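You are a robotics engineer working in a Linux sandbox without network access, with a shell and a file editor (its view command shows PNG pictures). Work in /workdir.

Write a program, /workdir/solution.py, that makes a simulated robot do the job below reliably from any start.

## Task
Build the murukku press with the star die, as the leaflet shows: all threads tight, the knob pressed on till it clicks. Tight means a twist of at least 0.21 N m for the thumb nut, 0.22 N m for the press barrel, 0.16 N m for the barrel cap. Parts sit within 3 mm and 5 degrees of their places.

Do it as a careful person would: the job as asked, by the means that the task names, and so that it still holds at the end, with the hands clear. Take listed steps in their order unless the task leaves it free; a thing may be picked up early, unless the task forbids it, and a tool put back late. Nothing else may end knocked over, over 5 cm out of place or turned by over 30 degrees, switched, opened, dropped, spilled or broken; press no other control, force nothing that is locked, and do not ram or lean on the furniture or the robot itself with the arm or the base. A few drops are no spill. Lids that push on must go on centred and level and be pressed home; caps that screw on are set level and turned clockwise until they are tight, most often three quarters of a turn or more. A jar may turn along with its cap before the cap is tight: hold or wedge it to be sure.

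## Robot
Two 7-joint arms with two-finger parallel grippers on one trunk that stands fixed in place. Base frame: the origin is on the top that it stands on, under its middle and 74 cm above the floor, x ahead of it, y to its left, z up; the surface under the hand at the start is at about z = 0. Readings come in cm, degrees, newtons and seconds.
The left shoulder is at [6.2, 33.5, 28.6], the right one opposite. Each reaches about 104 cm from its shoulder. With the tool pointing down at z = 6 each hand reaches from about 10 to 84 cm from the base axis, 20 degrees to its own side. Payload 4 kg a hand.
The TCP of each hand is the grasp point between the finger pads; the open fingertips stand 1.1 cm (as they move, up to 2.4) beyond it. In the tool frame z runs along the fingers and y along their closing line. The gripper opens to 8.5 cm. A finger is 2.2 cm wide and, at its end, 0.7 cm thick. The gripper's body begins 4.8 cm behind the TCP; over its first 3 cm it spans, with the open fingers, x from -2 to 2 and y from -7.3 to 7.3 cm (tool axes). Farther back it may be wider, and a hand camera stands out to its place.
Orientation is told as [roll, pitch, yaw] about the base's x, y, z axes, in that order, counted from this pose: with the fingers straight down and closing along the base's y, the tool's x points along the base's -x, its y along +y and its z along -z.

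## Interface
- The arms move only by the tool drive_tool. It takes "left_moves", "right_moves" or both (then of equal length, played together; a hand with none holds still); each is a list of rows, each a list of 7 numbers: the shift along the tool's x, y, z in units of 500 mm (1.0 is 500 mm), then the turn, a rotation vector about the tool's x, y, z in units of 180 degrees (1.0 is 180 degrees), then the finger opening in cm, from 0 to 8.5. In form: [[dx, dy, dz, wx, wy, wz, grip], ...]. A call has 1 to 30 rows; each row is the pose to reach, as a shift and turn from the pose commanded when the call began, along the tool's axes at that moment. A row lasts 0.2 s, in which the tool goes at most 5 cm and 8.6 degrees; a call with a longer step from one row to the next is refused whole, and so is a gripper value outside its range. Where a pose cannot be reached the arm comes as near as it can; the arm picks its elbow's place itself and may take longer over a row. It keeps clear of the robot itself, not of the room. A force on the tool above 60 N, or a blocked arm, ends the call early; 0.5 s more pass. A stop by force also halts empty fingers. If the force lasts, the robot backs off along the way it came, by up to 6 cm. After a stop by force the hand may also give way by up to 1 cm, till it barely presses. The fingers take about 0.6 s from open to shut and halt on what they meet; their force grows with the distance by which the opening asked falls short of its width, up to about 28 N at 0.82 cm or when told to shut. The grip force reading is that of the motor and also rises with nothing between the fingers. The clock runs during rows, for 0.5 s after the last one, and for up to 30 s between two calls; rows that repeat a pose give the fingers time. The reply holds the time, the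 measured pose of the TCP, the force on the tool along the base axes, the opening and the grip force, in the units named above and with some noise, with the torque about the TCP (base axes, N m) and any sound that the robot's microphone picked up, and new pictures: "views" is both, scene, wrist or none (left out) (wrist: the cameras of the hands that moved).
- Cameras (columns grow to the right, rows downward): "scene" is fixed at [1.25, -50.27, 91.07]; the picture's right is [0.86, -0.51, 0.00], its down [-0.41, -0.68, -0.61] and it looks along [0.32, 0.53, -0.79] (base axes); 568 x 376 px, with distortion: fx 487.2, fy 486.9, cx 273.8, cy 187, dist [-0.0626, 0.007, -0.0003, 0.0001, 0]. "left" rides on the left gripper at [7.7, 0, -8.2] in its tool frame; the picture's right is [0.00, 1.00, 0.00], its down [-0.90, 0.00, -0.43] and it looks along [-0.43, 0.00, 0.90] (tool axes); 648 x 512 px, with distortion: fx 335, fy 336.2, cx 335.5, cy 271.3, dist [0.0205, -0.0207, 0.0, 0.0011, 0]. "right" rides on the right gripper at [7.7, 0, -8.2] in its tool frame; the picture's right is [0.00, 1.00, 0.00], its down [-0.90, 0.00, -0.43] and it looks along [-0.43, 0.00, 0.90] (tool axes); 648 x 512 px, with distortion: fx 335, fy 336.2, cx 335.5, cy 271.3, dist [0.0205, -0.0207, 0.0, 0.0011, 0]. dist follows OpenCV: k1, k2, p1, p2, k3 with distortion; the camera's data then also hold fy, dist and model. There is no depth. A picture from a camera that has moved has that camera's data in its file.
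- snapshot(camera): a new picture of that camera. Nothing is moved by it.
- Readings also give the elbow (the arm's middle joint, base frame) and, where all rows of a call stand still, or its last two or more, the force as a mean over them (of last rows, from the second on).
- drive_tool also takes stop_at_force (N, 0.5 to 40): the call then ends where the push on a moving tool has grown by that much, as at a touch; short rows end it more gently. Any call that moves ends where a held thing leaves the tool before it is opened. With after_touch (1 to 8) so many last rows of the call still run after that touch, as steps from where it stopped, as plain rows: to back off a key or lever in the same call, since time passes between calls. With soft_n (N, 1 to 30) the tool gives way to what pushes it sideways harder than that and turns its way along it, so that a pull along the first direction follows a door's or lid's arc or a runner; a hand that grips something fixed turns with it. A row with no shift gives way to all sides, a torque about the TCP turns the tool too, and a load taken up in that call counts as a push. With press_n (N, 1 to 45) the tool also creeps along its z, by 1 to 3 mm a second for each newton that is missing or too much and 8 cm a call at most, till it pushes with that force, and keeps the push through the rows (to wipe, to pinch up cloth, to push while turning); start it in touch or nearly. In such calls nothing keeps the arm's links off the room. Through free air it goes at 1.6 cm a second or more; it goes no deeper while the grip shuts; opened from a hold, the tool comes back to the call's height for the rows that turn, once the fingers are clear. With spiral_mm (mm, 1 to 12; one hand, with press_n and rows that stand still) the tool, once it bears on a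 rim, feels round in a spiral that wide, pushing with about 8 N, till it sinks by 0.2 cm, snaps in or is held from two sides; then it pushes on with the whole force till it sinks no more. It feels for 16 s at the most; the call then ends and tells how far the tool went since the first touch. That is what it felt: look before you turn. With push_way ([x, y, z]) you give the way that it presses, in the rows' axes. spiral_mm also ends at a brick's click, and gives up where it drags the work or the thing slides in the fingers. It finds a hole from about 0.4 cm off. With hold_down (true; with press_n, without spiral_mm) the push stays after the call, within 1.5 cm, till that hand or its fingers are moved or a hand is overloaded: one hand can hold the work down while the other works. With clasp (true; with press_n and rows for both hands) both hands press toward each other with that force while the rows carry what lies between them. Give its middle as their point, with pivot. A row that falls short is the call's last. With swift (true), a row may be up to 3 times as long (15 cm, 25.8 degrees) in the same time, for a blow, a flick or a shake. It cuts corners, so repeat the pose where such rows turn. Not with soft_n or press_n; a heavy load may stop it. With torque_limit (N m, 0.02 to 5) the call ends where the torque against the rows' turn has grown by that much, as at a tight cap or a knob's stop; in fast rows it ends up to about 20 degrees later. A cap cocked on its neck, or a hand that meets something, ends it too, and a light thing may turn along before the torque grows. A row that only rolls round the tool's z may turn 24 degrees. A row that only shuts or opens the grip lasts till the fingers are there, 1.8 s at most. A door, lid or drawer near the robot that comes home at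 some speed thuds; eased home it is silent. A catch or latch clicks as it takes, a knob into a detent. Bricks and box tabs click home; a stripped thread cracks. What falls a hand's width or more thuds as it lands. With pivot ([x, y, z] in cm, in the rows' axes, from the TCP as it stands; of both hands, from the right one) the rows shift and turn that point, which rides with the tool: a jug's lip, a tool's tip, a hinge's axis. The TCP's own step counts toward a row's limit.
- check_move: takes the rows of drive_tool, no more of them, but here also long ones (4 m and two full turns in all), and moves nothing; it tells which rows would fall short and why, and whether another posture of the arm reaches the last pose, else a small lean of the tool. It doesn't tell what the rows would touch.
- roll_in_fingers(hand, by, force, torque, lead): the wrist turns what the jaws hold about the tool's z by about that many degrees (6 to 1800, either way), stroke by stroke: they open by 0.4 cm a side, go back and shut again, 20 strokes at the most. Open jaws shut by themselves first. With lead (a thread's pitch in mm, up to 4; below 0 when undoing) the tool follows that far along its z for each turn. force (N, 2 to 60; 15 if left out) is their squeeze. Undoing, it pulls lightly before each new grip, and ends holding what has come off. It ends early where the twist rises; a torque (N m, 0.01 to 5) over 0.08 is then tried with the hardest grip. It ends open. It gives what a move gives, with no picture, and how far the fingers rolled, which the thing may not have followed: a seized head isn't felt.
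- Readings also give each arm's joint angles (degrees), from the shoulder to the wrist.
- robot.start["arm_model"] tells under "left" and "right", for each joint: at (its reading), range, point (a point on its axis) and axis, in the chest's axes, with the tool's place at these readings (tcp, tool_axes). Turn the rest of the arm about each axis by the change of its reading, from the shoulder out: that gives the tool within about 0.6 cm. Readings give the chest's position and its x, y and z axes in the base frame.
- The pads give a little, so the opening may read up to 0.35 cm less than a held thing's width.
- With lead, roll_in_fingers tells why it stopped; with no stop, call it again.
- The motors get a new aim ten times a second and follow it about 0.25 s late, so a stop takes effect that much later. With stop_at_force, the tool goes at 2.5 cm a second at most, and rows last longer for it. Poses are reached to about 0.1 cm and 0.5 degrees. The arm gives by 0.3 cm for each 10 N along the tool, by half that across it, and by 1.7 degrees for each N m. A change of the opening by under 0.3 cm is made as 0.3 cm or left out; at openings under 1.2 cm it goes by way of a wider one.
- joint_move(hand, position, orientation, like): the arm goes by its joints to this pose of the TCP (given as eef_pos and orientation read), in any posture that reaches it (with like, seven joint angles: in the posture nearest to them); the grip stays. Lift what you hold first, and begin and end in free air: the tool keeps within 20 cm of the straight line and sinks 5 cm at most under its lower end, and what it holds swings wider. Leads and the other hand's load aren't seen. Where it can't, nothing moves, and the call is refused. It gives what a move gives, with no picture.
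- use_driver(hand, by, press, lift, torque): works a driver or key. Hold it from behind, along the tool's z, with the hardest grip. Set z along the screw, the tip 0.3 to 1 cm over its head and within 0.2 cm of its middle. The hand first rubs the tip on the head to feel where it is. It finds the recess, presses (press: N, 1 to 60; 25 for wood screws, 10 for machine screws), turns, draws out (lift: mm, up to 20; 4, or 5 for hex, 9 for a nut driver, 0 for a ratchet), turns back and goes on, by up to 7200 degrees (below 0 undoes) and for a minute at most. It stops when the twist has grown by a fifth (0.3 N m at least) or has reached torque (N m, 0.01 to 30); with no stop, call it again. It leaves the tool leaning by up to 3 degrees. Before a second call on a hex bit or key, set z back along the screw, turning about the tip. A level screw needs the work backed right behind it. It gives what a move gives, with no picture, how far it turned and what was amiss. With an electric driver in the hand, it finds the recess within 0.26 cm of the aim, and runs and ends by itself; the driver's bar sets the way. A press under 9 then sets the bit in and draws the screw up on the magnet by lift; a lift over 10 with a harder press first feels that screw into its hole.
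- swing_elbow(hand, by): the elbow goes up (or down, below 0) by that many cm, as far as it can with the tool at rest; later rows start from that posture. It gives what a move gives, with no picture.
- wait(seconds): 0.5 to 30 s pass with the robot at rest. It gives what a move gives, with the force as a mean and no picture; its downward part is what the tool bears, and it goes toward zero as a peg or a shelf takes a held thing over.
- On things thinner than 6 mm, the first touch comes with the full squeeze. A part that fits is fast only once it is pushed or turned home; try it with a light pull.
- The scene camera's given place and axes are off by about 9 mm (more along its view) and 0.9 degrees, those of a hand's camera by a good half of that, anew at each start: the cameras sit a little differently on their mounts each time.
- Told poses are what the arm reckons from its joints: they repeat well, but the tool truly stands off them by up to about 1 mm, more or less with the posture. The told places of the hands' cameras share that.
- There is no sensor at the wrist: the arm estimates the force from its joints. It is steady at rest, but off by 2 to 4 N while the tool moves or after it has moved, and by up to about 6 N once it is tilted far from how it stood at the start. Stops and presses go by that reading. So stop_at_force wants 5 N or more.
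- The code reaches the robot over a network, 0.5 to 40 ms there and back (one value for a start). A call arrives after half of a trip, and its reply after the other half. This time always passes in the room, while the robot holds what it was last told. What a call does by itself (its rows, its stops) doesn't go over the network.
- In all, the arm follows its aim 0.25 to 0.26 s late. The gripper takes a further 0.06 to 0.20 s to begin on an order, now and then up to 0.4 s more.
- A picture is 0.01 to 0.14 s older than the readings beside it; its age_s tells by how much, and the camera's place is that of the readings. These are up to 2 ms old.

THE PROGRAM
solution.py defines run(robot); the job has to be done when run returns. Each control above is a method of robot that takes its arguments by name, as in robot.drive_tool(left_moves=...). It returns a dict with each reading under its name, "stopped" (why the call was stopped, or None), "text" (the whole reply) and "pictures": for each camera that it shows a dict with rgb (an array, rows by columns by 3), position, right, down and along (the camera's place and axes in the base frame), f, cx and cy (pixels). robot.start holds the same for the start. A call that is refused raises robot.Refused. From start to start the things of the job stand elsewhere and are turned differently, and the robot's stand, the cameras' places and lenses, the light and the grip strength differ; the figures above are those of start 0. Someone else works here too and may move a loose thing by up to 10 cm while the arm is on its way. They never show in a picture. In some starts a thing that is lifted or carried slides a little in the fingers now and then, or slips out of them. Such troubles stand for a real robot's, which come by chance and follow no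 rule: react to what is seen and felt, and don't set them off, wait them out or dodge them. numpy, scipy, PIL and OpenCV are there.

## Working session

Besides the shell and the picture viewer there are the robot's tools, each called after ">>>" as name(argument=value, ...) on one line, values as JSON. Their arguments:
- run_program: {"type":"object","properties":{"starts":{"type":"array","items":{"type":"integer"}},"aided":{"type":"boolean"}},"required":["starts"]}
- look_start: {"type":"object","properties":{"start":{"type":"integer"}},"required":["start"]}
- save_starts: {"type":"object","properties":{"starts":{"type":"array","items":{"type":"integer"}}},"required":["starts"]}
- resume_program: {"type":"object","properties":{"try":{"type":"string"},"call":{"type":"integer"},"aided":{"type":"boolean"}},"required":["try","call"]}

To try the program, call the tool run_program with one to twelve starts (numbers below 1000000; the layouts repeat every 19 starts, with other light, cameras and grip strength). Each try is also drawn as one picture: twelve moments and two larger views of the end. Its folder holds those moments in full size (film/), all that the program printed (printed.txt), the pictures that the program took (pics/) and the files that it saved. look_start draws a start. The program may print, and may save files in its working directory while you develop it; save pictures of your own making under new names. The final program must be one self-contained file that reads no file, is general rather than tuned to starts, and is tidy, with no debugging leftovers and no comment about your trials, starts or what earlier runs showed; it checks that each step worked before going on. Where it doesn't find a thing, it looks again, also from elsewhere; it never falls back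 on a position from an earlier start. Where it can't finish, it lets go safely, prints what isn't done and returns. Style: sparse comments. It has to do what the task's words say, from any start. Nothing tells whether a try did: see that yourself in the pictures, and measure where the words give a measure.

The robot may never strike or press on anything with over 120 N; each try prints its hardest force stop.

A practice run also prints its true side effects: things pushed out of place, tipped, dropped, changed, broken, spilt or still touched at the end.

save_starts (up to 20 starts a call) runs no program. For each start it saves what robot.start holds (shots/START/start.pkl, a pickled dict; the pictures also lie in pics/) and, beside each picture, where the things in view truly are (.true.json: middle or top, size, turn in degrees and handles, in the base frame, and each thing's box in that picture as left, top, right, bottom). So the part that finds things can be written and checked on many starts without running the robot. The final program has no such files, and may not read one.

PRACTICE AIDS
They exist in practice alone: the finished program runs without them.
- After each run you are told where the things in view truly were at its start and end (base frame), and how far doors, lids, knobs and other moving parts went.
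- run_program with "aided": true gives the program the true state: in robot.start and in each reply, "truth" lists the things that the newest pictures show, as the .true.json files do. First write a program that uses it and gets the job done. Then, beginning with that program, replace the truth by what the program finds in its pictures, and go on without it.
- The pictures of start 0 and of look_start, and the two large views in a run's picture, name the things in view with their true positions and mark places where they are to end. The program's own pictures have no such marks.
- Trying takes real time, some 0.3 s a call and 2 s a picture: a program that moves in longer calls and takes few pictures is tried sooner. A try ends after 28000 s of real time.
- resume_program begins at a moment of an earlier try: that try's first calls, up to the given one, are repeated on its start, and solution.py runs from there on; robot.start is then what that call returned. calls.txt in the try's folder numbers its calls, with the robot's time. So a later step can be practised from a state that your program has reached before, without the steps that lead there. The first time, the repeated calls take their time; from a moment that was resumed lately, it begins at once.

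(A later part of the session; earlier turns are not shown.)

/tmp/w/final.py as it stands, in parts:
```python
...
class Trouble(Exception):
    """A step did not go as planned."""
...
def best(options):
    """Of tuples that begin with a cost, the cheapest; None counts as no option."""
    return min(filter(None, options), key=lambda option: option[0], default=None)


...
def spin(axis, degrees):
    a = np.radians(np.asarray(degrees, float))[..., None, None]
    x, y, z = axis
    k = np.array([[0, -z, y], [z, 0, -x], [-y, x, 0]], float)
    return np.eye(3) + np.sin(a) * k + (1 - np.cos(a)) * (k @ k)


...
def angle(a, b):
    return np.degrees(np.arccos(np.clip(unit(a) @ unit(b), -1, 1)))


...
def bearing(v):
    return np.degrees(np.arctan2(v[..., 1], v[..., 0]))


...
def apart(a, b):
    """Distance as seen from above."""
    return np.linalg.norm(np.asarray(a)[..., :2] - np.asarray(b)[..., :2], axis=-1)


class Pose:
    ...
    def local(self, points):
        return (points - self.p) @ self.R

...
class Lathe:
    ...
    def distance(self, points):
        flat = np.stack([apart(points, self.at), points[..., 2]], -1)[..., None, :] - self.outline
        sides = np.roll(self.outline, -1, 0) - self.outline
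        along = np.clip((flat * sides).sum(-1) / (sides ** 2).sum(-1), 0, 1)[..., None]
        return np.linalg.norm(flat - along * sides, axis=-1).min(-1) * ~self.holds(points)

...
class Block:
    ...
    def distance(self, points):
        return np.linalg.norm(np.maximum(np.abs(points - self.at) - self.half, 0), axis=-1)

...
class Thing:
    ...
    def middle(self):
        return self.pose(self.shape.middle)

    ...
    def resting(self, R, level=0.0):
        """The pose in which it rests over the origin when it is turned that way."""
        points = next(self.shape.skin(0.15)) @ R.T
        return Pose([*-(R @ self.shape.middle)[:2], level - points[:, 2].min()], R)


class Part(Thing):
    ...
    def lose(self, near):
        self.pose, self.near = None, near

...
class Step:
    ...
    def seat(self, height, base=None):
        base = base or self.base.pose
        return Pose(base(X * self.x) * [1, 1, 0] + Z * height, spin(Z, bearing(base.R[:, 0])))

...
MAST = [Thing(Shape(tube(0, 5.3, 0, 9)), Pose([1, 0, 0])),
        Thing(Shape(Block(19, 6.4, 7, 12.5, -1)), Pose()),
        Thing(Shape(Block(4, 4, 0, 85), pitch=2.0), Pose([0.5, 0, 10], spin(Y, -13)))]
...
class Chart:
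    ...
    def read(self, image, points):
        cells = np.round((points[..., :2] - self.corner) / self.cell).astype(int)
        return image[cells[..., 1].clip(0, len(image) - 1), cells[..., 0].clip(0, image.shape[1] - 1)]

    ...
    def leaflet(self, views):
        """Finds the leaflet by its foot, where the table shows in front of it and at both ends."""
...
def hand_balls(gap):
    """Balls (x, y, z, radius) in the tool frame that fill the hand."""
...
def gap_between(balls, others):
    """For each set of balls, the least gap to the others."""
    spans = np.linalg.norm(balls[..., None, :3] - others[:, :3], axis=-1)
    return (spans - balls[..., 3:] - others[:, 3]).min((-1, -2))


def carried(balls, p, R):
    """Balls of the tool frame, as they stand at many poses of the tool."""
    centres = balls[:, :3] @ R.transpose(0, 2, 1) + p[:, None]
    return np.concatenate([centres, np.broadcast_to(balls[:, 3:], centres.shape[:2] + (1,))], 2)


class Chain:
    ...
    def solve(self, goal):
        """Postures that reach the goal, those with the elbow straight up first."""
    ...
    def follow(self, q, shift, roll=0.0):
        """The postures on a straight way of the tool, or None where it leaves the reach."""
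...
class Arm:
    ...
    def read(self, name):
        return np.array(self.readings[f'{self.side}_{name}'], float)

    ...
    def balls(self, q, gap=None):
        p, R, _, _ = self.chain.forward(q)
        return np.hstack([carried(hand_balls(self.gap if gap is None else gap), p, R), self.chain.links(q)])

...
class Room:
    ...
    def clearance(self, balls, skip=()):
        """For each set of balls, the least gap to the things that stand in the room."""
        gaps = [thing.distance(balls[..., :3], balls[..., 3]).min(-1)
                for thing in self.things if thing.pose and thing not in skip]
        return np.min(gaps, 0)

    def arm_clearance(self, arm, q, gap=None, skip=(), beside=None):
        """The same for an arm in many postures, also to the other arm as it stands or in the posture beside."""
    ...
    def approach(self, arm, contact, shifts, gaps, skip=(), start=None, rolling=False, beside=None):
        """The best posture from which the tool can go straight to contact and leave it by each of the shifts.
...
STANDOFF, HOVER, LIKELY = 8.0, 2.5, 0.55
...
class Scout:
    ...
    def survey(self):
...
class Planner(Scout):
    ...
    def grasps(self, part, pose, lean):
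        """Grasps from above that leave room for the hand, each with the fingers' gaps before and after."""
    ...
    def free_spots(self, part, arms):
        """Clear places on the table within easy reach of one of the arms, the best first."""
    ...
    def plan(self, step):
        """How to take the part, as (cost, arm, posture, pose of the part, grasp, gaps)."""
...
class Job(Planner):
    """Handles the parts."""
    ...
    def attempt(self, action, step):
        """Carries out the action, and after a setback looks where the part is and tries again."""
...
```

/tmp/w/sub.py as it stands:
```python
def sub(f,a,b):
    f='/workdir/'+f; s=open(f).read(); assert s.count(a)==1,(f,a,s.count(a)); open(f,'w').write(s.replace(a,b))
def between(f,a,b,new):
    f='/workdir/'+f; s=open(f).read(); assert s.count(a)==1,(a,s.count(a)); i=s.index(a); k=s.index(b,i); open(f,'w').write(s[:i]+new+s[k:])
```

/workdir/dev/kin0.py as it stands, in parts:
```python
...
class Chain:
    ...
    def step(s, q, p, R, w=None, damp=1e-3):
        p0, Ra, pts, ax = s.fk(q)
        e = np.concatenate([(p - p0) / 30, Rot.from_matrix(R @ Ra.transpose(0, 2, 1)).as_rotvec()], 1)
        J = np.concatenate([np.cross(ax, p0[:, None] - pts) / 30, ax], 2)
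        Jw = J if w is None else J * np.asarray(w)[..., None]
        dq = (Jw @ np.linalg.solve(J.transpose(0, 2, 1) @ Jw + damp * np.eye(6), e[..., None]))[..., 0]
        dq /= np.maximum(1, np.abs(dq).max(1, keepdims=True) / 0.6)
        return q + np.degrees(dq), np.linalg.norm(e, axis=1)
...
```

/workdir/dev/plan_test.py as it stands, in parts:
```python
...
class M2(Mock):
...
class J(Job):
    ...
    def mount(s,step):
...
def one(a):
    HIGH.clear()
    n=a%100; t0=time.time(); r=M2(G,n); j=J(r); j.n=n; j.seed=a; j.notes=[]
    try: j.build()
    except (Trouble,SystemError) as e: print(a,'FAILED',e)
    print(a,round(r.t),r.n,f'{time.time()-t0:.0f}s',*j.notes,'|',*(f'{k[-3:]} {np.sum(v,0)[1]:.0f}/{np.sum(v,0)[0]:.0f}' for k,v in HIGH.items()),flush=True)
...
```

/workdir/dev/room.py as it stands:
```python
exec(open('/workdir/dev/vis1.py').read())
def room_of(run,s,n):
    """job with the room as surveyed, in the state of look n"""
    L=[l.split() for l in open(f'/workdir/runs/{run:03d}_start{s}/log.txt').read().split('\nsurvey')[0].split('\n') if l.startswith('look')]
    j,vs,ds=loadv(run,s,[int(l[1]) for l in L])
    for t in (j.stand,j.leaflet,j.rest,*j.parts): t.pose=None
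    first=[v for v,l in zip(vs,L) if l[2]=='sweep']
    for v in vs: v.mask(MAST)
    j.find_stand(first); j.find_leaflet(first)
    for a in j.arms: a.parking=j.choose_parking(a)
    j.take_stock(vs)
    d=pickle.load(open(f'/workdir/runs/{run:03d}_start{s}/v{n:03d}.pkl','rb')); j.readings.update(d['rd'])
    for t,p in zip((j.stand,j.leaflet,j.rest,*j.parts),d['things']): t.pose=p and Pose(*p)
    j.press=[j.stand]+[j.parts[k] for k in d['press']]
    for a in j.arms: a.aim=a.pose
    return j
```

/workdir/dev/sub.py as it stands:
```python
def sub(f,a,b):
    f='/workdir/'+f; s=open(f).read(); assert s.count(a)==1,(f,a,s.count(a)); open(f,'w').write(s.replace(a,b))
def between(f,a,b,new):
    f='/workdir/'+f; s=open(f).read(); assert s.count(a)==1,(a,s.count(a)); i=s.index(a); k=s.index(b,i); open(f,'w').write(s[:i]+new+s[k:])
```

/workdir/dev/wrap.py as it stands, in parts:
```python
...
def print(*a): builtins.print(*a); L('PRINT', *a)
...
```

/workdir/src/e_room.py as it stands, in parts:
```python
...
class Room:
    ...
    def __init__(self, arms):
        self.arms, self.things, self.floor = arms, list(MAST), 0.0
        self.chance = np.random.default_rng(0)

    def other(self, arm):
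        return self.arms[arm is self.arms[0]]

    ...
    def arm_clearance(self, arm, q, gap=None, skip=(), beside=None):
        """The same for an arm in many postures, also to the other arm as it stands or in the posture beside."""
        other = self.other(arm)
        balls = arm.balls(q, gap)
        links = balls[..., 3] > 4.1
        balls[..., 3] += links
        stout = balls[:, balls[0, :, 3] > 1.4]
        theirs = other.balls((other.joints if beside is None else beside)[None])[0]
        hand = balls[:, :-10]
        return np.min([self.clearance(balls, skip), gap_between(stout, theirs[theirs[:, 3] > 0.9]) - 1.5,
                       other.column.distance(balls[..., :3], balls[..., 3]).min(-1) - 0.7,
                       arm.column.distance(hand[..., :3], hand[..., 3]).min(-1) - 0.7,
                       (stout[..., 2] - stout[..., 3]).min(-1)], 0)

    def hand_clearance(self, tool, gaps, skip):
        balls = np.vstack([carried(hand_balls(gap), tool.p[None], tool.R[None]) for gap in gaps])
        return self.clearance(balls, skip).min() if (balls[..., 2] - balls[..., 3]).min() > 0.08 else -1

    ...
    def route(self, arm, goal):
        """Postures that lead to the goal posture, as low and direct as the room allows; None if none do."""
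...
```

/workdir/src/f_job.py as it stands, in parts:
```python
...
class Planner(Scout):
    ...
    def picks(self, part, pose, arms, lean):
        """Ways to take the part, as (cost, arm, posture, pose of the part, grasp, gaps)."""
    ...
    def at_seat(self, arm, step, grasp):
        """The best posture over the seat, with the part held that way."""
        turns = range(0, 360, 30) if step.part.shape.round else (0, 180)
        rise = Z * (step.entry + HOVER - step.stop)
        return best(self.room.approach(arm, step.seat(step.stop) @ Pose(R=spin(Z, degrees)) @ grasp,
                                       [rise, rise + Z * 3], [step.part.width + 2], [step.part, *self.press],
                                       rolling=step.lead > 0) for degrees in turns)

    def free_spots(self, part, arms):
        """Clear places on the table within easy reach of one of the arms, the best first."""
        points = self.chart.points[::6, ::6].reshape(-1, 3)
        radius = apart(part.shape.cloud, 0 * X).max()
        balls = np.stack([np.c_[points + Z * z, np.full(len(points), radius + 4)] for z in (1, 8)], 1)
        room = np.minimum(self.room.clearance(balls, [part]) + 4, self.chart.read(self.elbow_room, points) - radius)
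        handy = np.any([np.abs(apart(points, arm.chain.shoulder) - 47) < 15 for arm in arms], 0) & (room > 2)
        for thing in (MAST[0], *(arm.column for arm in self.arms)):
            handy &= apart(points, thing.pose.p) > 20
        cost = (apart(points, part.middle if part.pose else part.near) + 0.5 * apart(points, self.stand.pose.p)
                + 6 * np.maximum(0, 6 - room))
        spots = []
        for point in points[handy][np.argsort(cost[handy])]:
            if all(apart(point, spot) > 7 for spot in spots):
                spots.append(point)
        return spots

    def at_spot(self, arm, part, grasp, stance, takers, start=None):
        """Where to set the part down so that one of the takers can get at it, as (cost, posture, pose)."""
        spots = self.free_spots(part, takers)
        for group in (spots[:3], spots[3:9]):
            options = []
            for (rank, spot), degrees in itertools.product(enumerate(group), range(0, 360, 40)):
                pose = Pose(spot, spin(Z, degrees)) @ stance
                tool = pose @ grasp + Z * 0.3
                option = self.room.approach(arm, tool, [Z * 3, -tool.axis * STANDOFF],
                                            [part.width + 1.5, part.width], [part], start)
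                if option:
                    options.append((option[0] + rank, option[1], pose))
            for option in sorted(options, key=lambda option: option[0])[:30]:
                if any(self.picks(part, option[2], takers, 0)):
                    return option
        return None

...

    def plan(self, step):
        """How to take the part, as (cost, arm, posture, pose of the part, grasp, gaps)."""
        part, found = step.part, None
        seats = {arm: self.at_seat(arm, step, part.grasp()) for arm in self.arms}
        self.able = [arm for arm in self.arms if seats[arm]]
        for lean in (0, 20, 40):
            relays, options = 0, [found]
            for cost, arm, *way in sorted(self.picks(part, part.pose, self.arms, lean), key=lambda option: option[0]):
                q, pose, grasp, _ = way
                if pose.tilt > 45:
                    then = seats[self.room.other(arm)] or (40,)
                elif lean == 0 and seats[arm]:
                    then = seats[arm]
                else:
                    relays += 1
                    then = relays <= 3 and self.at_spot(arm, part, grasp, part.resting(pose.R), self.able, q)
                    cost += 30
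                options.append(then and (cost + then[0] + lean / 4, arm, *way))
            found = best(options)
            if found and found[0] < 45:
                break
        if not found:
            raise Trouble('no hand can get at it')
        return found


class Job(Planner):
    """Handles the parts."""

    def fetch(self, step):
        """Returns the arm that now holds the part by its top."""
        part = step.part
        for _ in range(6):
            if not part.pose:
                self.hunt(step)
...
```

```bash
cd /workdir; export OMP_NUM_THREADS=1 OPENBLAS_NUM_THREADS=1; cat > dev/move_test.py <<'EOF'
"""planner alone on parts that were moved (seed<100) or have fallen (seed>=100)"""
src=open('/workdir/dev/plan_test.py').read().split("def one(a)")[0]; exec(src)
import copy
_jobs={}
def setup(n,k,seed):
    if n not in _jobs:
        r=M2(G,n); j=J(r); j.n=n; j.seed=n; j.notes=[]; j.wrong=False; j.survey(); _jobs[n]=j,[p.pose for p in j.parts],dict(r.q),dict(r.cmd),dict(j.readings)
    j,poses,q,cmd,rd=_jobs[n]; r=j.robot; r.q,r.cmd,r.gap=dict(q),dict(cmd),dict(left=8.5,right=8.5); j.readings.update(rd); j.notes=[]; j.setbacks=0
    for a in j.arms: a.load=None; a.parked=False; a.aim=a.pose; a.grip=8.5
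    for p,P in zip(j.parts,poses): p.pose=P
    j.press=[j.stand]
    for st in j.steps: st.fastened=False
    for st in j.steps[:k]: st.part.pose=st.seat(st.home); j.press.append(st.part)
    st=j.steps[k]; p=st.part; rng=np.random.default_rng([n,k,seed]); home=p.middle; first=p.pose; r.width=p.width
    for _ in range(999):
        if seed<100:
            pose=first+spin(Z,rng.uniform(0,360))[:,0]*rng.uniform(5,10)
            if p is j.die: pose=pose+Z*-pose.p[2]
        else:
            f=0 if rng.random()<.65 else rng.random()
            at=(home+(j.stand.pose.p-home)*f+rng.normal(0,4.5,3))*[1,1,0]
            i=rng.integers(p is j.die,len(p.rests))
            if p is j.yoke and rng.random()<.7: i=0
            pose=Pose(at,spin(Z,rng.uniform(0,360)))@p.rests[i]
        c=pose(p.shape.cloud); foot=Pose(j.leaflet.pose.p,spin(Z,bearing(j.leaflet.pose.R[:,0]))).local(c)
        if j.room.clearance(np.c_[c,c[:,0]*0][None],[p])[0]>(.5 if seed<100 else 0) and all(apart(c,a.column.pose.p).min()>5.5 for a in j.arms) and not ((foot[:,0]>0)&(abs(foot[:,1])<21)).any(): p.pose=pose; break
    d={t.name or {3:'stand',4:'rest',5:'leaf'}.get(i,i):round(float(t.distance(c).min()),1) for i,t in enumerate(j.room.things) if t.pose and t is not p}
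    j.at=p.middle.round(1),round(p.pose.tilt),round(bearing(pose.R[:,0])),{a:b for a,b in d.items() if b<4}
    return j,st
def case(a):
    j,st=setup(*a); t=time.time()
    try:
        if FULL: j.attempt(lambda st: Job.mount(j,st),st)
        else: j.plan(st)
        ok=True
    except (Trouble,SystemError) as e: print(a,st.part.name,'FAILED',e,*j.at,*j.notes,f'{time.time()-t:.0f}s',flush=True); ok=False
    return a[1],ok
FULL=len(sys.argv)>2
if FULL: J.free_hands=Job.free_hands
if __name__=='__main__':
    with Pool(2) as P: R=P.map(case,eval(sys.argv[1]),8)
    print([(k,sum(not o for kk,o in R if kk==k),sum(kk==k for kk,o in R)) for k in range(8)])
EOF
time python3 dev/move_test.py "[(n,k,s) for n in range(19) for k in range(8) for s in range(4)]"
```

```text
(3, 1, 3) thumb nut FAILED no hand can get at it [57.  -8.7  0.8] 0 0 {'leaf': 0.6} 2s
(7, 3, 0) star die FAILED no hand can get at it [73.6  6.6  0.3] 0 0 {'rest': 2.9} 0s
(13, 3, 3) star die FAILED no hand can get at it [62.  16.7  0.3] 0 0 {'rest': 1.8, 'leaf': 1.2} 0s
(16, 3, 0) star die FAILED no hand can get at it [45.1 36.1  0.3] 0 0 {'rest': 1.5, 'leaf': 1.1} 0s
(17, 0, 2) yoke FAILED no hand can get at it [7.7 9.  1. ] 0 -86 {0: 0.8} 1s
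(17, 0, 3) yoke FAILED no hand can get at it [8.3 8.7 1. ] 0 -86 {0: 1.3} 1s
[(0, 2, 76), (1, 1, 76), (2, 0, 76), (3, 3, 76), (4, 0, 76), (5, 0, 76), (6, 0, 76), (7, 0, 76)]
real	8m31.582s
user	16m34.699s
sys	0m0.226s
```

```bash
cd /workdir; ps aux | grep -c "move_test"; export OMP_NUM_THREADS=1 OPENBLAS_NUM_THREADS=1; time timeout 560 python3 dev/move_test.py "[(n,k,s) for n in range(19) for k in range(8) for s in range(100,103)]"
```

```text
1
(1, 0, 101) yoke FAILED no hand can get at it [16.6 37.7  1.1] 180 76 {} 2s
(3, 3, 102) star die FAILED no hand can get at it [60.5  8.3  0.3] 0 -166 {'rest': 1.6, 'leaf': 1.9} 0s
(7, 1, 100) thumb nut FAILED no hand can get at it [31.2 -9.6  0.8] 180 145 {'stand': 1.3, 'barrel': 0.4} 2s
(16, 3, 100) star die FAILED no hand can get at it [29.4 38.6  0.3] 0 110 {'rest': 3.6} 0s
[(0, 1, 57), (1, 1, 57), (2, 0, 57), (3, 2, 57), (4, 0, 57), (5, 0, 57), (6, 0, 57), (7, 0, 57)]
real	6m52.953s
user	13m29.607s
sys	0m0.467s
```

```bash
cd /workdir; export OMP_NUM_THREADS=1 OPENBLAS_NUM_THREADS=1; cat > /tmp/w/e.py <<'EOF'
exec(open('/workdir/dev/sub.py').read())
sub('src/e_room.py', "self.arms, self.things, self.floor = arms, list(MAST), 0.0\n", "self.arms, self.things, self.floor, self.tight = arms, list(MAST), 0.0, False\n")
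between('src/e_room.py', "        return np.min([self.clearance(balls, skip), gap_between(", "    def hand_clearance", '''        robot = np.min([gap_between(stout, theirs[theirs[:, 3] > 0.9]) - 1.5,
                        other.column.distance(balls[..., :3], balls[..., 3]).min(-1) - 0.7,
                        arm.column.distance(hand[..., :3], hand[..., 3]).min(-1) - 0.7], 0)
        return np.min([self.clearance(balls, skip), robot + 1.2 * self.tight,
                       (stout[..., 2] - stout[..., 3]).min(-1)], 0)

''')
between('src/f_job.py', "    def plan(self, step):", "class Job(", '''    def best_pick(self, step, leans):
        part, found = step.part, None
        seats = {arm: self.at_seat(arm, step, part.grasp()) for arm in self.arms}
        self.able = [arm for arm in self.arms if seats[arm]]
        for lean in leans:
            relays, options = 0, [found]
            for cost, arm, *way in sorted(self.picks(part, part.pose, self.arms, lean), key=lambda option: option[0]):
                q, pose, grasp, _ = way
                if pose.tilt > 45:
                    then = seats[self.room.other(arm)] or (40,)
                elif lean == 0 and seats[arm]:
                    then = seats[arm]
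                else:
                    relays += 1
                    then = relays <= 3 and self.at_spot(arm, part, grasp, part.resting(pose.R), self.able, q)
                    cost += 30
                options.append(then and (cost + then[0] + lean / 4, arm, *way))
            found = best(options)
            if found and found[0] < 45:
                break
        return found

    def plan(self, step):
        """How to take the part, as (cost, arm, posture, pose of the part, grasp, gaps)."""
        for self.room.tight, leans in ((False, (0, 20, 40)), (True, (0, 7, 13, 20, 30, 40, 48))):
            found = self.best_pick(step, leans)
            if found:
                return found
        raise Trouble('no hand can get at it')


''')
EOF
python3 /tmp/w/e.py
time python3 dev/move_test.py "[(3,1,3),(7,3,0),(13,3,3),(16,3,0),(17,0,2),(17,0,3),(1,0,101),(3,3,102),(7,1,100),(16,3,100)]" full
cat > /tmp/w/t.py <<'EOF'
exec(open('/workdir/dev/room.py').read())
j=room_of(17,53,42); st=j.steps[6]; p=st.part; p.pose=Pose([-0.56,-23.2,0])
f=j.plan(st); print(f[0],f[1].side,f[2],angle(f[4].axis,-Z),f[5], j.room.route(f[1],f[2]))
EOF
python3 /tmp/w/t.py
```

```text
thumb nut: no hand can get at it
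thumb nut: no hand can get at it
thumb nut: no hand can get at it
thumb nut: no hand can get at it
thumb nut: no hand can get at it
thumb nut: no hand can get at it
(7, 1, 100) thumb nut FAILED the thumb nut could not be handled [31.2 -9.6  0.8] 180 145 {'stand': 1.3, 'barrel': 0.4} 28s
thumb nut: no hand can get at it
thumb nut: no hand can get at it
thumb nut: no hand can get at it
thumb nut: no hand can get at it
thumb nut: no hand can get at it
thumb nut: no hand can get at it
(3, 1, 3) thumb nut FAILED the thumb nut could not be handled [57.  -8.7  0.8] 0 0 {'leaf': 0.6} 40s
star die: no hand can get at it
star die: no hand can get at it
star die: no hand can get at it
star die: no hand can get at it
star die: no hand can get at it
star die: no hand can get at it
(13, 3, 3) star die FAILED the star die could not be handled [62.  16.7  0.3] 0 0 {'rest': 1.8, 'leaf': 1.2} 6s
yoke: no hand can get at it
yoke: no hand can get at it
yoke: no hand can get at it
yoke: no hand can get at it
yoke: no hand can get at it
yoke: no hand can get at it
(17, 0, 2) yoke FAILED the yoke could not be handled [7.7 9.  1. ] 0 -86 {0: 0.8} 20s
yoke: no hand can get at it
yoke: no hand can get at it
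yoke: no hand can get at it
yoke: no hand can get at it
yoke: no hand can get at it
yoke: no hand can get at it
(17, 0, 3) yoke FAILED the yoke could not be handled [8.3 8.7 1. ] 0 -86 {0: 1.3} 20s
[(0, 2, 3), (1, 2, 2), (2, 0, 0), (3, 1, 5), (4, 0, 0), (5, 0, 0), (6, 0, 0), (7, 0, 0)]
19.01697974295816 left [96.5  45.61 -0.05 76.93  0.05 57.46 83.45] 0.00011459665254114654 (7.72, 5.72) [array([ 66.57,  27.72,  -2.9 ,  71.82, -20.81,  77.86, -20.21]), array([97.47, 25.01, -0.05, 71.92,  0.03, 83.07, 82.49]), array([96.5 , 45.61, -0.05, 76.93,  0.05, 57.46, 83.45])]
real	1m41.347s
user	2m12.930s
sys	0m0.328s
```

```bash
cd /workdir; export OMP_NUM_THREADS=1 OPENBLAS_NUM_THREADS=1; cat > /tmp/w/t.py <<'EOF'
import sys; exec(open('/workdir/dev/move_test.py').read().split("if __name__")[0])
for a in [(3,1,3),(13,3,3),(17,0,3),(7,1,100)]:
    j,st=setup(*a); p=st.part; j.room.tight=True
    print(a,j.at,[(q.name,q.middle[:2]) for q in j.parts if apart(q.middle,p.middle)<12], j.leaflet.pose.p, j.rest.pose.p)
    for lean in (0,7,20,40):
        G_=list(j.grasps(p,p.pose,lean)); print('  lean',lean,len(G_),len(list(j.picks(p,p.pose,j.arms,lean))))
        rows=[]
        for az in p.azimuths:
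          for sl in {lean,-lean}:
            tool=p.pose@p.grasp(az,90*round(p.pose.tilt/90)+sl,.6); gaps=(p.width+1,p.width)
            balls=np.vstack([carried(hand_balls(g),tool.p[None],tool.R[None]) for g in gaps])
            d={t.name or k:round(float(t.distance(balls[...,:3],balls[...,3]).min()),1) for k,t in enumerate(j.room.things) if t.pose and t is not p}
            rows.append((min(d.values()),az,sl,{k:v for k,v in d.items() if v<.7},round(float((balls[...,2]-balls[...,3]).min()),2)))
        for r in sorted(rows,key=lambda r:-r[0])[:2]: print('     ',r)
        for grasp,gaps in G_[:3]:
            tool=p.pose@grasp; out=[]
            for arm in j.arms:
                for q in arm.chain.solve(tool)[:2]:
                    ways=[arm.chain.follow(q,sh) for sh in (-tool.axis*STANDOFF,Z*4)]
                    if any(w is None for w in ways): out.append((arm.side[0],'follow')); continue
                    P=np.vstack(ways); balls=arm.balls(P,gaps[0]); balls[...,3]+=balls[...,3]>4.1
                    d={t.name or k:round(t.distance(balls[...,:3],balls[...,3]).min(),1) for k,t in enumerate(j.room.things) if t.pose and t is not p}
                    out.append((arm.side[0],float(round(j.room.arm_clearance(arm,P,gaps[0],[p],j.room.other(arm).parking).min(),1)),{k:float(v) for k,v in d.items() if v<.3}))
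            print('      arm',round(bearing(tool.R[:,0])),out)
EOF
python3 /tmp/w/t.py 2>&1 | cut -c1-250
```

```text
(3, 1, 3) (array([57. , -8.7,  0.8]), 0, 0, {'leaf': 0.6}) [('thumb nut', array([57. , -8.7])), ('plunger', array([49.5, -8.9]))] [ 58.9 -16.8   0.2] [52.8 11.8  0. ]
  lean 0 0 0
      (-0.0, 30, 0, {5: -0.0}, 0.68)
      (-0.0, 330, 0, {5: -0.0}, 0.68)
  lean 7 0 0
      (0.1, 345, -7, {5: 0.5, 'plunger': 0.1}, 0.56)
      (0.0, 30, -7, {5: 0.0}, 0.56)
  lean 20 0 0
      (0.2, 150, 20, {5: 0.2, 'plunger': 0.2}, 0.36)
      (0.2, 330, -20, {5: 0.2, 'plunger': 0.2}, 0.36)
  lean 40 0 0
      (-0.5, 75, -40, {5: -0.5}, 0.11)
      (-0.5, 105, 40, {5: -0.5}, 0.11)
(13, 3, 3) (array([62. , 16.7,  0.3]), 0, 0, {'rest': 1.8, 'leaf': 1.2}) [('star die', array([62. , 16.7]))] [59.9 -7.5  0.2] [54.9 14.   0. ]
  lean 0 0 0
      (0.1, 90, 0, {4: 0.1}, 0.17)
      (0.1, 270, 0, {4: 0.1}, 0.17)
  lean 7 0 0
      (0.2, 75, 7, {4: 0.2}, 0.05)
      (0.2, 255, -7, {4: 0.2}, 0.05)
  lean 20 0 0
      (0.7, 45, 20, {}, -0.17)
      (0.7, 225, -20, {}, -0.17)
  lean 40 0 0
      (1.2, 45, 40, {}, -0.48)
      (1.2, 225, -40, {}, -0.48)
(17, 0, 3) (array([8.3, 8.7, 1. ]), 0, -86, {0: 1.3}) [('yoke', array([8.3, 8.7]))] [44.3  5.9  0.2] [30.1 28.4  0. ]
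  lean 0 0 0
      (-0.2, 195, 0, {0: 0.0, 1: -0.2}, 0.76)
      (-0.4, 15, 0, {0: 0.0, 1: -0.4}, 0.76)
  lean 7 4 4
      (0.6, 330, -7, {1: 0.6}, 0.64)
      (0.5, 15, -7, {1: 0.5}, 0.64)
      arm 94 [('r', 0.3, {}), ('r', 0.3, {})]
      arm 109 [('r', 0.5, {}), ('r', 0.5, {})]
      arm 64 [('r', 0.6, {}), ('r', 0.6, {})]
  lean 20 9 6
      (3.0, 330, -20, {}, 0.44)
      (2.9, 345, -20, {}, 0.44)
      arm 94 [('r', -0.5, {}), ('r', -0.5, {})]
      arm 109 [('r', 0.2, {}), ('r', 0.2, {})]
      arm 124 [('r', 0.4, {}), ('r', 0.4, {})]
  lean 40 10 3
      (3.9, 150, 40, {}, 0.22)
      (3.6, 165, 40, {}, 0.22)
      arm 94 [('r', -6.9, {}), ('r', -6.9, {})]
      arm 109 [('r', -5.0, {}), ('r', -5.0, {})]
      arm 124 [('r', -0.6, {2: -0.6}), ('r', 0.5, {})]
(7, 1, 100) (array([31.2, -9.6,  0.8]), 180, 145, {'stand': 1.3, 'barrel': 0.4}) [('yoke', array([ 39., -10.])), ('thumb nut', array([31.2, -9.6])), ('barrel', array([ 31.1, -15.3]))] [ 50.3 -21.6   0.2] [62.8 12.   0. ]
  lean 0 0 0
      (-0.6, 90, 0, {3: -0.4, 'yoke': -0.5, 'barrel': -0.6}, 0.08)
      (-0.6, 270, 0, {3: -0.4, 'yoke': -0.5, 'barrel': -0.6}, 0.08)
  lean 7 0 0
      (-0.5, 30, -7, {3: -0.5, 'yoke': 0.0, 'barrel': -0.2}, -0.04)
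      (-0.5, 210, 7, {3: -0.5, 'yoke': 0.0, 'barrel': -0.2}, -0.04)
  lean 20 0 0
      (-0.4, 30, -20, {3: -0.4, 'barrel': -0.0}, -0.24)
      (-0.4, 210, 20, {3: -0.4, 'barrel': -0.0}, -0.24)
  lean 40 0 0
      (-0.2, 15, -40, {3: 0.1, 'barrel': -0.2}, -0.49)
      (-0.2, 30, -40, {3: -0.2, 'barrel': 0.0}, -0.49)
```

```bash
cd /workdir; export OMP_NUM_THREADS=1 OPENBLAS_NUM_THREADS=1; cat > /tmp/w/t.py <<'EOF'
import sys; exec(open('/workdir/dev/move_test.py').read().split("if __name__")[0])
for a in [(17,0,3),(17,0,2)]:
    j,st=setup(*a); p=st.part
    try: f=j.plan(st); print('plan',f[0],f[1].side,angle(f[4].axis,-Z),j.room.tight)
    except Trouble as e: print(e)
    print([x.side for x in j.able], np.array(j.free_spots(p,j.able))[:12,:2].tolist())
    print([(q.name,q.middle[:2]) for q in j.parts])
    for lean in (7,20):
        for cost,arm,q,pose,grasp,gaps in sorted(j.picks(p,p.pose,j.arms,lean),key=lambda o:o[0])[:2]:
            r=j.at_spot(arm,p,grasp,p.resting(pose.R),j.able,q); print(lean,cost,arm.side,r and (r[0],r[2].p))
EOF
python3 /tmp/w/t.py 2>&1 | cut -c1-450
```

```text
no hand can get at it
Traceback (most recent call last):
  File "/tmp/w/t.py", line 6, in <module>
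    print([x.side for x in j.able], np.array(j.free_spots(p,j.able))[:12,:2].tolist())
                                    ~~~~~~~~~~~~~~~~~~~~~~~~~~~~~~~~^^^^^^^^
IndexError: too many indices for array: array is 1-dimensional, but 2 were indexed
```

```bash
cd /workdir; export OMP_NUM_THREADS=1 OPENBLAS_NUM_THREADS=1; cat > /tmp/w/e.py <<'EOF'
exec(open('/workdir/dev/sub.py').read())
sub('src/f_job.py', """        handy = np.any([np.abs(apart(points, arm.chain.shoulder) - 47) < 15 for arm in arms], 0) & (room > 2)
""", """        handy = np.any([np.abs(apart(points, arm.chain.shoulder) - 47) < 15 for arm in arms], 0)
        handy &= room > min(2, 5.5 - radius)
""")
sub('src/f_job.py', """    def at_spot(self, arm, part, grasp, stance, takers, start=None):""", """    def fits_in(self, part, pose):
        cloud = pose(part.shape.cloud)
        return min(self.room.clearance(np.c_[cloud, np.zeros(len(cloud))], [part]),
                   self.chart.read(self.elbow_room, cloud).min()) > 1.5

    def at_spot(self, arm, part, grasp, stance, takers, start=None):""")
sub('src/f_job.py', "for group in (spots[:3], spots[3:9]):", "for group in (spots[:3], spots[3:9], spots[9:18]):")
sub('src/f_job.py', """                option = self.room.approach(arm, tool, [Z * 3, -tool.axis * STANDOFF],
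                                            [part.width + 1.5, part.width], [part], start)
""", """                option = self.fits_in(part, pose) and self.room.approach(
                    arm, tool, [Z * 3, -tool.axis * STANDOFF], [part.width + 1.5, part.width], [part], start)
""")
EOF
python3 /tmp/w/e.py
time python3 dev/move_test.py "[(17,0,2),(17,0,3)]" full
cat > /tmp/w/t.py <<'EOF'
import sys; exec(open('/workdir/dev/move_test.py').read().split("if __name__")[0])
def f(n):
    out=[]
    for k in (0,4,5,6):
        j,st=setup(n,k,0); p=st.part; p.lose(j.stand.pose.p)
        for arm in j.arms:
            if j.at_seat(arm,st,p.grasp()):
                r=j.at_spot(arm,p,p.grasp(),Pose(),j.arms); out.append((k,arm.side[0],r and r[2].p[:2].round().tolist()))
    print(n,*out,flush=True)
with Pool(2) as P: P.map(f,range(19),1)
EOF
python3 /tmp/w/t.py 2>&1 | cut -c1-250
```

```text
[(0, 0, 2), (1, 0, 0), (2, 0, 0), (3, 0, 0), (4, 0, 0), (5, 0, 0), (6, 0, 0), (7, 0, 0)]
0 (0, 'l', [22.0, -1.0]) (0, 'r', [22.0, 8.0]) (4, 'l', [25.0, -4.0]) (4, 'r', [52.0, -10.0]) (5, 'l', [25.0, -4.0]) (5, 'r', [52.0, -10.0]) (6, 'l', [25.0, -10.0]) (6, 'r', [25.0, -1.0])
1 (0, 'l', [19.0, 65.0]) (0, 'r', [31.0, 2.0]) (4, 'l', [43.0, 20.0]) (4, 'r', [16.0, 14.0]) (5, 'l', [43.0, 20.0]) (5, 'r', [16.0, 14.0]) (6, 'l', [43.0, 20.0]) (6, 'r', [16.0, 14.0])
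2 (0, 'l', [37.0, 44.0]) (0, 'r', [16.0, 14.0]) (4, 'l', [52.0, 20.0]) (4, 'r', [52.0, 20.0]) (5, 'l', [52.0, 20.0]) (5, 'r', [25.0, 11.0]) (6, 'l', [52.0, 20.0]) (6, 'r', [52.0, 20.0])
3 (0, 'l', [25.0, -25.0]) (0, 'r', [22.0, 11.0]) (4, 'l', [31.0, 8.0]) (4, 'r', [31.0, 8.0]) (5, 'l', [52.0, -10.0]) (5, 'r', [52.0, -10.0]) (6, 'l', [25.0, -10.0]) (6, 'r', [25.0, -1.0])
4 (0, 'l', [25.0, -25.0]) (0, 'r', [31.0, 20.0]) (4, 'l', [52.0, -7.0]) (4, 'r', [52.0, -7.0]) (5, 'l', [52.0, -10.0]) (5, 'r', [52.0, -10.0]) (6, 'l', [52.0, -10.0]) (6, 'r', [52.0, -10.0])
5 (0, 'l', [22.0, -19.0]) (0, 'r', [25.0, 11.0]) (4, 'l', [25.0, -10.0]) (4, 'r', [25.0, -1.0]) (5, 'l', [25.0, -10.0]) (5, 'r', [25.0, -10.0]) (6, 'l', [25.0, -10.0]) (6, 'r', [25.0, -1.0])
6 (0, 'l', [25.0, 11.0]) (0, 'r', [25.0, 11.0]) (4, 'l', [25.0, -19.0]) (4, 'r', [52.0, -13.0]) (5, 'l', [52.0, -13.0]) (5, 'r', [52.0, -13.0]) (6, 'l', [25.0, -10.0]) (6, 'r', [25.0, -1.0])
7 (0, 'l', [19.0, -10.0]) (0, 'r', [25.0, 14.0]) (4, 'l', [25.0, -10.0]) (4, 'r', [25.0, -1.0]) (5, 'l', [25.0, -10.0]) (5, 'r', [25.0, -1.0]) (6, 'l', [25.0, -10.0]) (6, 'r', [25.0, -1.0])
9 (0, 'l', [37.0, -7.0]) (0, 'r', [37.0, -7.0]) (4, 'l', [40.0, 20.0]) (4, 'r', [40.0, 20.0]) (5, 'l', [40.0, 20.0]) (5, 'r', [40.0, 20.0]) (6, 'l', [37.0, 2.0]) (6, 'r', [37.0, 2.0])
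8 (0, 'l', [28.0, 11.0]) (0, 'r', [19.0, 14.0]) (4, 'l', [43.0, -10.0]) (4, 'r', [43.0, -10.0]) (5, 'l', [28.0, 8.0]) (5, 'r', [43.0, -10.0]) (6, 'l', [43.0, -10.0]) (6, 'r', [40.0, -28.0])
11 (0, 'l', [22.0, 8.0]) (0, 'r', [22.0, 8.0]) (4, 'l', [25.0, -7.0]) (4, 'r', [52.0, -19.0]) (5, 'l', [25.0, -7.0]) (5, 'r', [52.0, -13.0]) (6, 'l', [25.0, -10.0]) (6, 'r', [25.0, -1.0])
10 (0, 'l', [31.0, 5.0]) (0, 'r', [46.0, -22.0]) (4, 'l', [19.0, -16.0]) (4, 'r', [46.0, -22.0]) (5, 'l', [19.0, -16.0]) (5, 'r', [46.0, -22.0]) (6, 'l', [19.0, -16.0]) (6, 'r', [46.0, -16.0])
13 (0, 'l', [31.0, 11.0]) (0, 'r', [22.0, 8.0]) (4, 'l', [52.0, -10.0]) (4, 'r', [52.0, -10.0]) (5, 'l', [52.0, -10.0]) (5, 'r', [52.0, -10.0]) (6, 'l', [25.0, -10.0]) (6, 'r', [25.0, -1.0])
12 (0, 'l', [31.0, 14.0]) (0, 'r', [31.0, 14.0]) (4, 'l', [52.0, -10.0]) (4, 'r', [52.0, -10.0]) (5, 'l', [52.0, -10.0]) (5, 'r', [52.0, -10.0]) (6, 'l', [52.0, -10.0]) (6, 'r', [52.0, -10.0])
14 (0, 'l', [19.0, -16.0]) (0, 'r', [22.0, 17.0]) (4, 'l', [25.0, -10.0]) (4, 'r', [52.0, -10.0]) (5, 'l', [52.0, -10.0]) (5, 'r', [52.0, -10.0]) (6, 'l', [25.0, -10.0]) (6, 'r', [52.0, -10.0])
15 (0, 'l', [40.0, 23.0]) (0, 'r', [34.0, 17.0]) (4, 'l', [34.0, 11.0]) (4, 'r', [34.0, 11.0]) (5, 'l', [34.0, 11.0]) (5, 'r', [34.0, 11.0]) (6, 'l', [34.0, 11.0]) (6, 'r', [34.0, 11.0])
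16 (0, 'l', [37.0, 2.0]) (0, 'r', [37.0, 2.0]) (4, 'l', [37.0, 11.0]) (4, 'r', [37.0, 11.0]) (5, 'l', [37.0, 11.0]) (5, 'r', [37.0, 11.0]) (6, 'l', [37.0, 11.0]) (6, 'r', [37.0, 11.0])
17 (0, 'l', [37.0, 11.0]) (0, 'r', [37.0, 20.0]) (4, 'l', [37.0, 5.0]) (4, 'r', [37.0, 5.0]) (5, 'l', [37.0, 5.0]) (5, 'r', [37.0, 5.0]) (6, 'l', [37.0, 5.0]) (6, 'r', [37.0, 5.0])
18 (0, 'l', [61.0, 5.0]) (0, 'r', [31.0, 17.0]) (4, 'l', [34.0, 11.0]) (4, 'r', [34.0, 11.0]) (5, 'l', [34.0, 11.0]) (5, 'r', [34.0, 11.0]) (6, 'l', [34.0, 11.0]) (6, 'r', [34.0, 11.0])
real	0m8.503s
user	0m8.363s
sys	0m0.140s
```

```bash
cd /workdir; awk '/===== barrel/{c++} c>=1&&c<=2' runs/017_start50/log.txt | grep -v " joint " | cut -c1-230 | sed -n 14,60p; echo; awk '/===== plunger/{c++} c>=1&&c<=2' runs/017_start47/log.txt | grep -v " joint " | cut -c1-200 | sed -n 8,40p
```

```text
  t719.0 r856 r drive  [ 44.33 -30.7    8.93] [-45.4   0.  140. ] F [-1.   1.   1.7] g 4.8 [-32  37   0 138 -94  45  83]  
  t719.9 r857 l drive  [ 45.69 -29.22   9.08] [-0.2 44.9 49.8] F [-1.8  1.2 -0.2] g 6.04 [ 40  74  -2  34 -45  77 102]  
  t721.7 r859 l drive  [ 49.31 -24.87  14.71] [-0.2 44.9 49.8] F [-2.3 -0.1 -1.4] g 6.04 [ 35  70  -2  30 -43  85 101]  
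  t722.8 r860 l drive  [ 49.31 -24.87  14.7 ] [-0.2 44.9 49.8] F [-2.3 -0.1 -1.5] g 8.52 [ 35  71  -2  30 -43  85 101]  
look 32 lower [([38.9, -10.0, 14.6], 180)]
hold barrel [-0.08 -0.    0.19] [ 0.2  0.9 -0.1] 0.78
  t746.1 r888 r drive  [39.12 -9.96 14.33] [  -0.3   -0.8 -149.8] F [ 0.8 -0.4 -2.6] g 4.8 [ 33  25  -1 108   0  48  -5]  
  t749.1 r892 r drive {'stop_at_force': 7} [39.14 -9.96 13.21] [  -0.3   -0.9 -149.8] F [-0.5 -0.7  4.2] g 4.8 [ 33  26  -2 109   0  46  -5]  
  t751.0 r894 r drive {'stop_at_force': 20} [ 39.08 -10.    16.21] [  -0.2   -1.3 -149.8] F [-0.7 -1.2 -4.2] g 4.8 [ 33  24  -2 106   0  52  -5]  
PRINT barrel: it meets no thread
look 33 put_down [([52.1, -10.1, 7.3], 170)]
hold barrel [0.04 0.   0.01] [-0.3 -9.8 -0.7] 0.8
  t758.2 r903 r drive  [ 51.85 -10.05   6.42] [  -0.6    8.5 -170.2] F [ 0.7  0.3 -3.5] g 4.8 [ 29  39   2 101   2  32 -19]  
  t760.9 r906 r drive {'stop_at_force': 7} [ 51.75 -10.11   5.16] [  -0.6    8.6 -170.2] F [-0.5  0.  -1.4] g 4.8 [ 29  40   2 102   2  30 -19]  
  t761.6 r907 r drive  [ 51.75 -10.11   5.17] [  -0.6    8.5 -170.2] F [-0.1  0.1 -2.7] g 4.8 [ 29  40   2 102   2  30 -19]  
  t762.8 r908 r drive  [ 51.76 -10.11   5.18] [  -0.6    8.6 -170.2] F [-0.3  0.2  0. ] g 6.36 [ 29  40   2 102   2  30 -19]  
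  t764.5 r909 r drive  [ 50.59 -10.38  13.15] [  -0.6    8.6 -170.2] F [-0.9 -0.1 -1.1] g 6.36 [ 29  31   2 100   2  40 -19]  
  t765.6 r910 r drive  [ 50.6  -10.36  13.14] [  -0.6    8.6 -170.2] F [-0.9 -0.2 -1.1] g 8.52 [ 29  31   2 100   2  40 -19]  
===== barrel
look 34 fetch []
still_there True [ 52.01 -10.05   3.75] 0 0.81
  t771.4 r917 r drive  [ 51.98 -10.03  11.15] [   0.     0.  -170.1] F [-0.1 -0.8  1. ] g 6.84 [ 27  39   0  89   0  52 -16]  
  t774.5 r919 r drive {'stop_at_force': 10} [ 51.99 -10.03   5.1 ] [   0.     0.  -170.1] F [ 0.7 -1.   0.5] g 6.84 [ 27  44   0  91   0  44 -16]  
look 35 pick []
still_there True [ 52.03 -10.06   3.76] 0 0.65
  t777.5 r922 r drive  [ 52.01 -10.05   5.12] [  -0.1    0.  -170.1] F [ 0.7 -0.8  0.8] g 4.8 [ 26  44   0  91   0  44 -16]  
  t778.6 r923 r drive  [ 51.97 -10.02   8.67] [  -0.1    0.  -170.1] F [ 0.8 -0.8 -4.6] g 4.8 [ 27  41   0  90   0  49 -16]  
look 36 lower [([38.9, -10.1, 14.5], 180)]
hold barrel [-0.11  0.01  0.22] [ 0.1  0.9 -0.1] 0.79
  t786.0 r932 r drive  [39.07 -9.95 14.31] [   0.1   -0.8 -149.7] F [-0.2 -0.7 -1.1] g 4.8 [ 33  25  -2 108   1  48  -6]  
  t789.3 r937 r drive {'stop_at_force': 7} [39.03 -9.99 13.22] [   0.1   -0.8 -149.8] F [ 1.  -0.2 -1.1] g 4.8 [ 33  26  -2 109   1  46  -6] stopped in row 12 (right hand): the force on the tool changed by as much as was asked; th
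lower base moved [ 0.02 -0.01 -0.  ] bottom [ 38.95 -10.06   7.9 ] seat [ 38.98 -10.05   8.2 ]
  t790.2 r938 r drive  [39.03 -9.99 13.23] [   0.1   -0.8 -149.8] F [ 0.6 -0.5  1.5] g 5.76 [ 33  26  -2 109   1  46  -6]  
  t791.1 r938 r drive {'stop_at_force': 14} [ 38.98 -10.05  13.07] [   0.    -0.3 -149.8] F [0.4 0.  0.6] g 5.76 [ 33  26  -2 110   1  45  -6]  
  t841.4 r1011 r roll_ {'by': 720, 'torque': 0.33, 'lead': 2.0} [ 39.04 -10.09  12.63] [ 0.5  0.2 29.7] F [-1.1 -0.2  0. ] g 7.16 [  66   31   46  111  -30   50 -155]  {'fingers rolled': 720.0, 'strokes': 5}
  t842.1 r1012 r drive  [ 39.04 -10.09  12.62] [ 0.5  0.2 29.7] F [-1.  -0.2  0.1] g 7.16 [  66   31   46  111  -30   50 -155]  
  t842.9 r1013 r drive {'stop_at_force': 14} [ 38.97 -10.    13.05] [ 0.   0.  29.7] F [ 0.2 -0.2 -1.2] g 7.16 [  67   31   46  111  -29   50 -156]  
  t883.5 r1078 r roll_ {'by': 720, 'torque': 0.33, 'lead': 2.0} [38.98 -9.98 12.83] [ 0.3  0.  68.9] F [-0.1  0.2 -0.1] g 7.16 [  62   29   38  111  -24   48 -122] the twist at the wrist rose to the torque asked for {'fingers roll
  t884.2 r1078 r drive  [38.98 -9.98 12.83] [ 0.3  0.  68.8] F [-0.1  0.1 -0.2] g 7.16 [  62   29   38  111  -24   48 -122]  
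  t885.0 r1079 r drive {'stop_at_force': 14} [38.99 -9.99 13.05] [ 0.3  0.  68.9] F [ 0.7 -0.6 -0.9] g 7.16 [  62   29   38  111  -24   48 -122]  
  t896.9 r1095 r roll_ {'by': 720, 'torque': 0.33, 'lead': 2.0} [ 39.   -10.    13.03] [ 0.2  0.1 67.8] F [-0.6 -0.8  0.5] g 7.16 [  62   29   38  111  -24   48 -123] the twist at the wrist rose to the torque asked for {'fingers r
tighten True
  t898.6 r1096 r drive  [39.02 -9.97 21.26] [ 0.2  0.1 67.8] F [ 0.4  0.4 -2.3] g 7.16 [  66   22   43  104  -17   61 -130]  
  t899.6 r1097 r drive  [39.05 -9.95 21.15] [ 0.2  0.1 67.8] F [ 0.4 -0.6 -1.3] g 8.52 [  66   22   42  104  -17   61 -130]  
look 37 confirm [([39.0, -10.1, 11.3], 180)]
===== plunger
look 38 fetch [([25.2, -23.4, 6.1], 0)]

  t935.2 r1130 r drive  [ 23.92 -12.78  10.71] [  -0.1    0.1 -148.2] F [-1.9  0.9 -1.5] g 1.21 [ 47  16  -1 135   0  29 -17]  
  t936.3 r1132 r drive  [ 23.92 -12.76  14.25] [  -0.1    0.1 -148.2] F [ 0.8  0.3 -3.5] g 1.21 [ 47  10  -1 132   0  38 -17]  
look 42 lower [([29.1, 20.1, 23.7], 0)]
hold plunger [0.02 0.   0.  ] [-0.1 -0.1  0. ] 0.93
  t945.0 r1141 r drive  [28.96 19.96 26.45] [ -0.1   0.1 179.8] F [-0.8  1.  -2.1] g 1.21 [ 67  39   1  58  -1  83 -66]  
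  t951.9 r1152 r drive {'stop_at_force': 7} [28.97 19.97 18.29] [ -0.1   0.1 179.8] F [ 0.9 -0.6  0.6] g 1.21 [ 67  42   1  68  -1  70 -66] stopped in row 30 (right hand): the force on the tool change
lower base moved [ 0.02 -0.06  0.  ] bottom [28.96 19.96  7.59] seat [28.98 19.94  7.6 ]
  t952.8 r1153 r drive  [28.97 19.97 18.28] [ -0.1   0.1 179.8] F [ 1.  -0.6  0.4] g 2.35 [ 67  42   1  68  -1  70 -66]  
  t954.4 r1154 r drive  [28.9  19.91 25.32] [ -0.1   0.1 179.8] F [-1.  -0.5 -1.8] g 2.35 [ 67  39   1  60  -1  81 -66]  
  t955.7 r1155 r drive  [28.9  19.92 25.3 ] [ -0.1   0.1 179.8] F [-0.9 -0.5 -1.8] g 8.51 [ 67  39   1  60  -1  81 -66]  
look 43 confirm [([29.1, 20.0, 13.7], 0)]
confirm plunger [28.96 19.94  7.55] 0.3 0.41
PRINT plunger: it is not home
===== plunger
look 44 peer [([29.1, 20.0, 13.7], 0)]
look 45 peer [([29.1, 20.0, 13.7], 0)]
look 46 peer [([29.1, 20.0, 13.7], 0)]
seek True [28.97 19.96 13.64] 0 0.67
===== cap
look 47 fetch [([25.0, 0.5, 1.1], 0)]
still_there True [24.92  0.42  1.08] 0 0.86
  t988.0 r1187 r drive  [24.9   0.42  8.14] [  0.    0.1 -60.5] F [0.1 0.  1.8] g 7.72 [ 61  30   1 116  -1  34  60]  
  t991.1 r1189 r drive {'stop_at_force': 10} [24.91  0.45  2.1 ] [ -0.1   0.1 -60.5] F [-2.4  0.2 -0.6] g 7.72 [ 60  38   0 118   0  24  60]  
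look 48 pick [([32.6, -5.7, 1.1], 0)]
still_there False None None None
  t994.1 r1192 r drive  [24.91  0.45 10.17] [  0.    0.2 -60.5] F [ 1.9 -0.4 -0.9] g 7.72 [ 60  27  -1 115   0  38  59]  
  t995.1 r1192 r drive  [24.91  0.46 10.18] [  0.    0.2 -60.5] F [ 1.8 -0.5 -0.9] g 8.51 [ 60  27  -1 115   0  38  59]  
look 49 peer [([32.6, -5.7, 1.1], 0)]
look 50 peer [([32.6, -5.7, 1.1], 0)]
look 51 peer [([32.6, -5.7, 1.1], 0)]
seek True [32.53 -5.74  1.07] 0 0.84
look 52 fetch [([32.6, -5.7, 1.1], 0)]
still_there True [32.49 -5.69  1.07] 0 0.82
```

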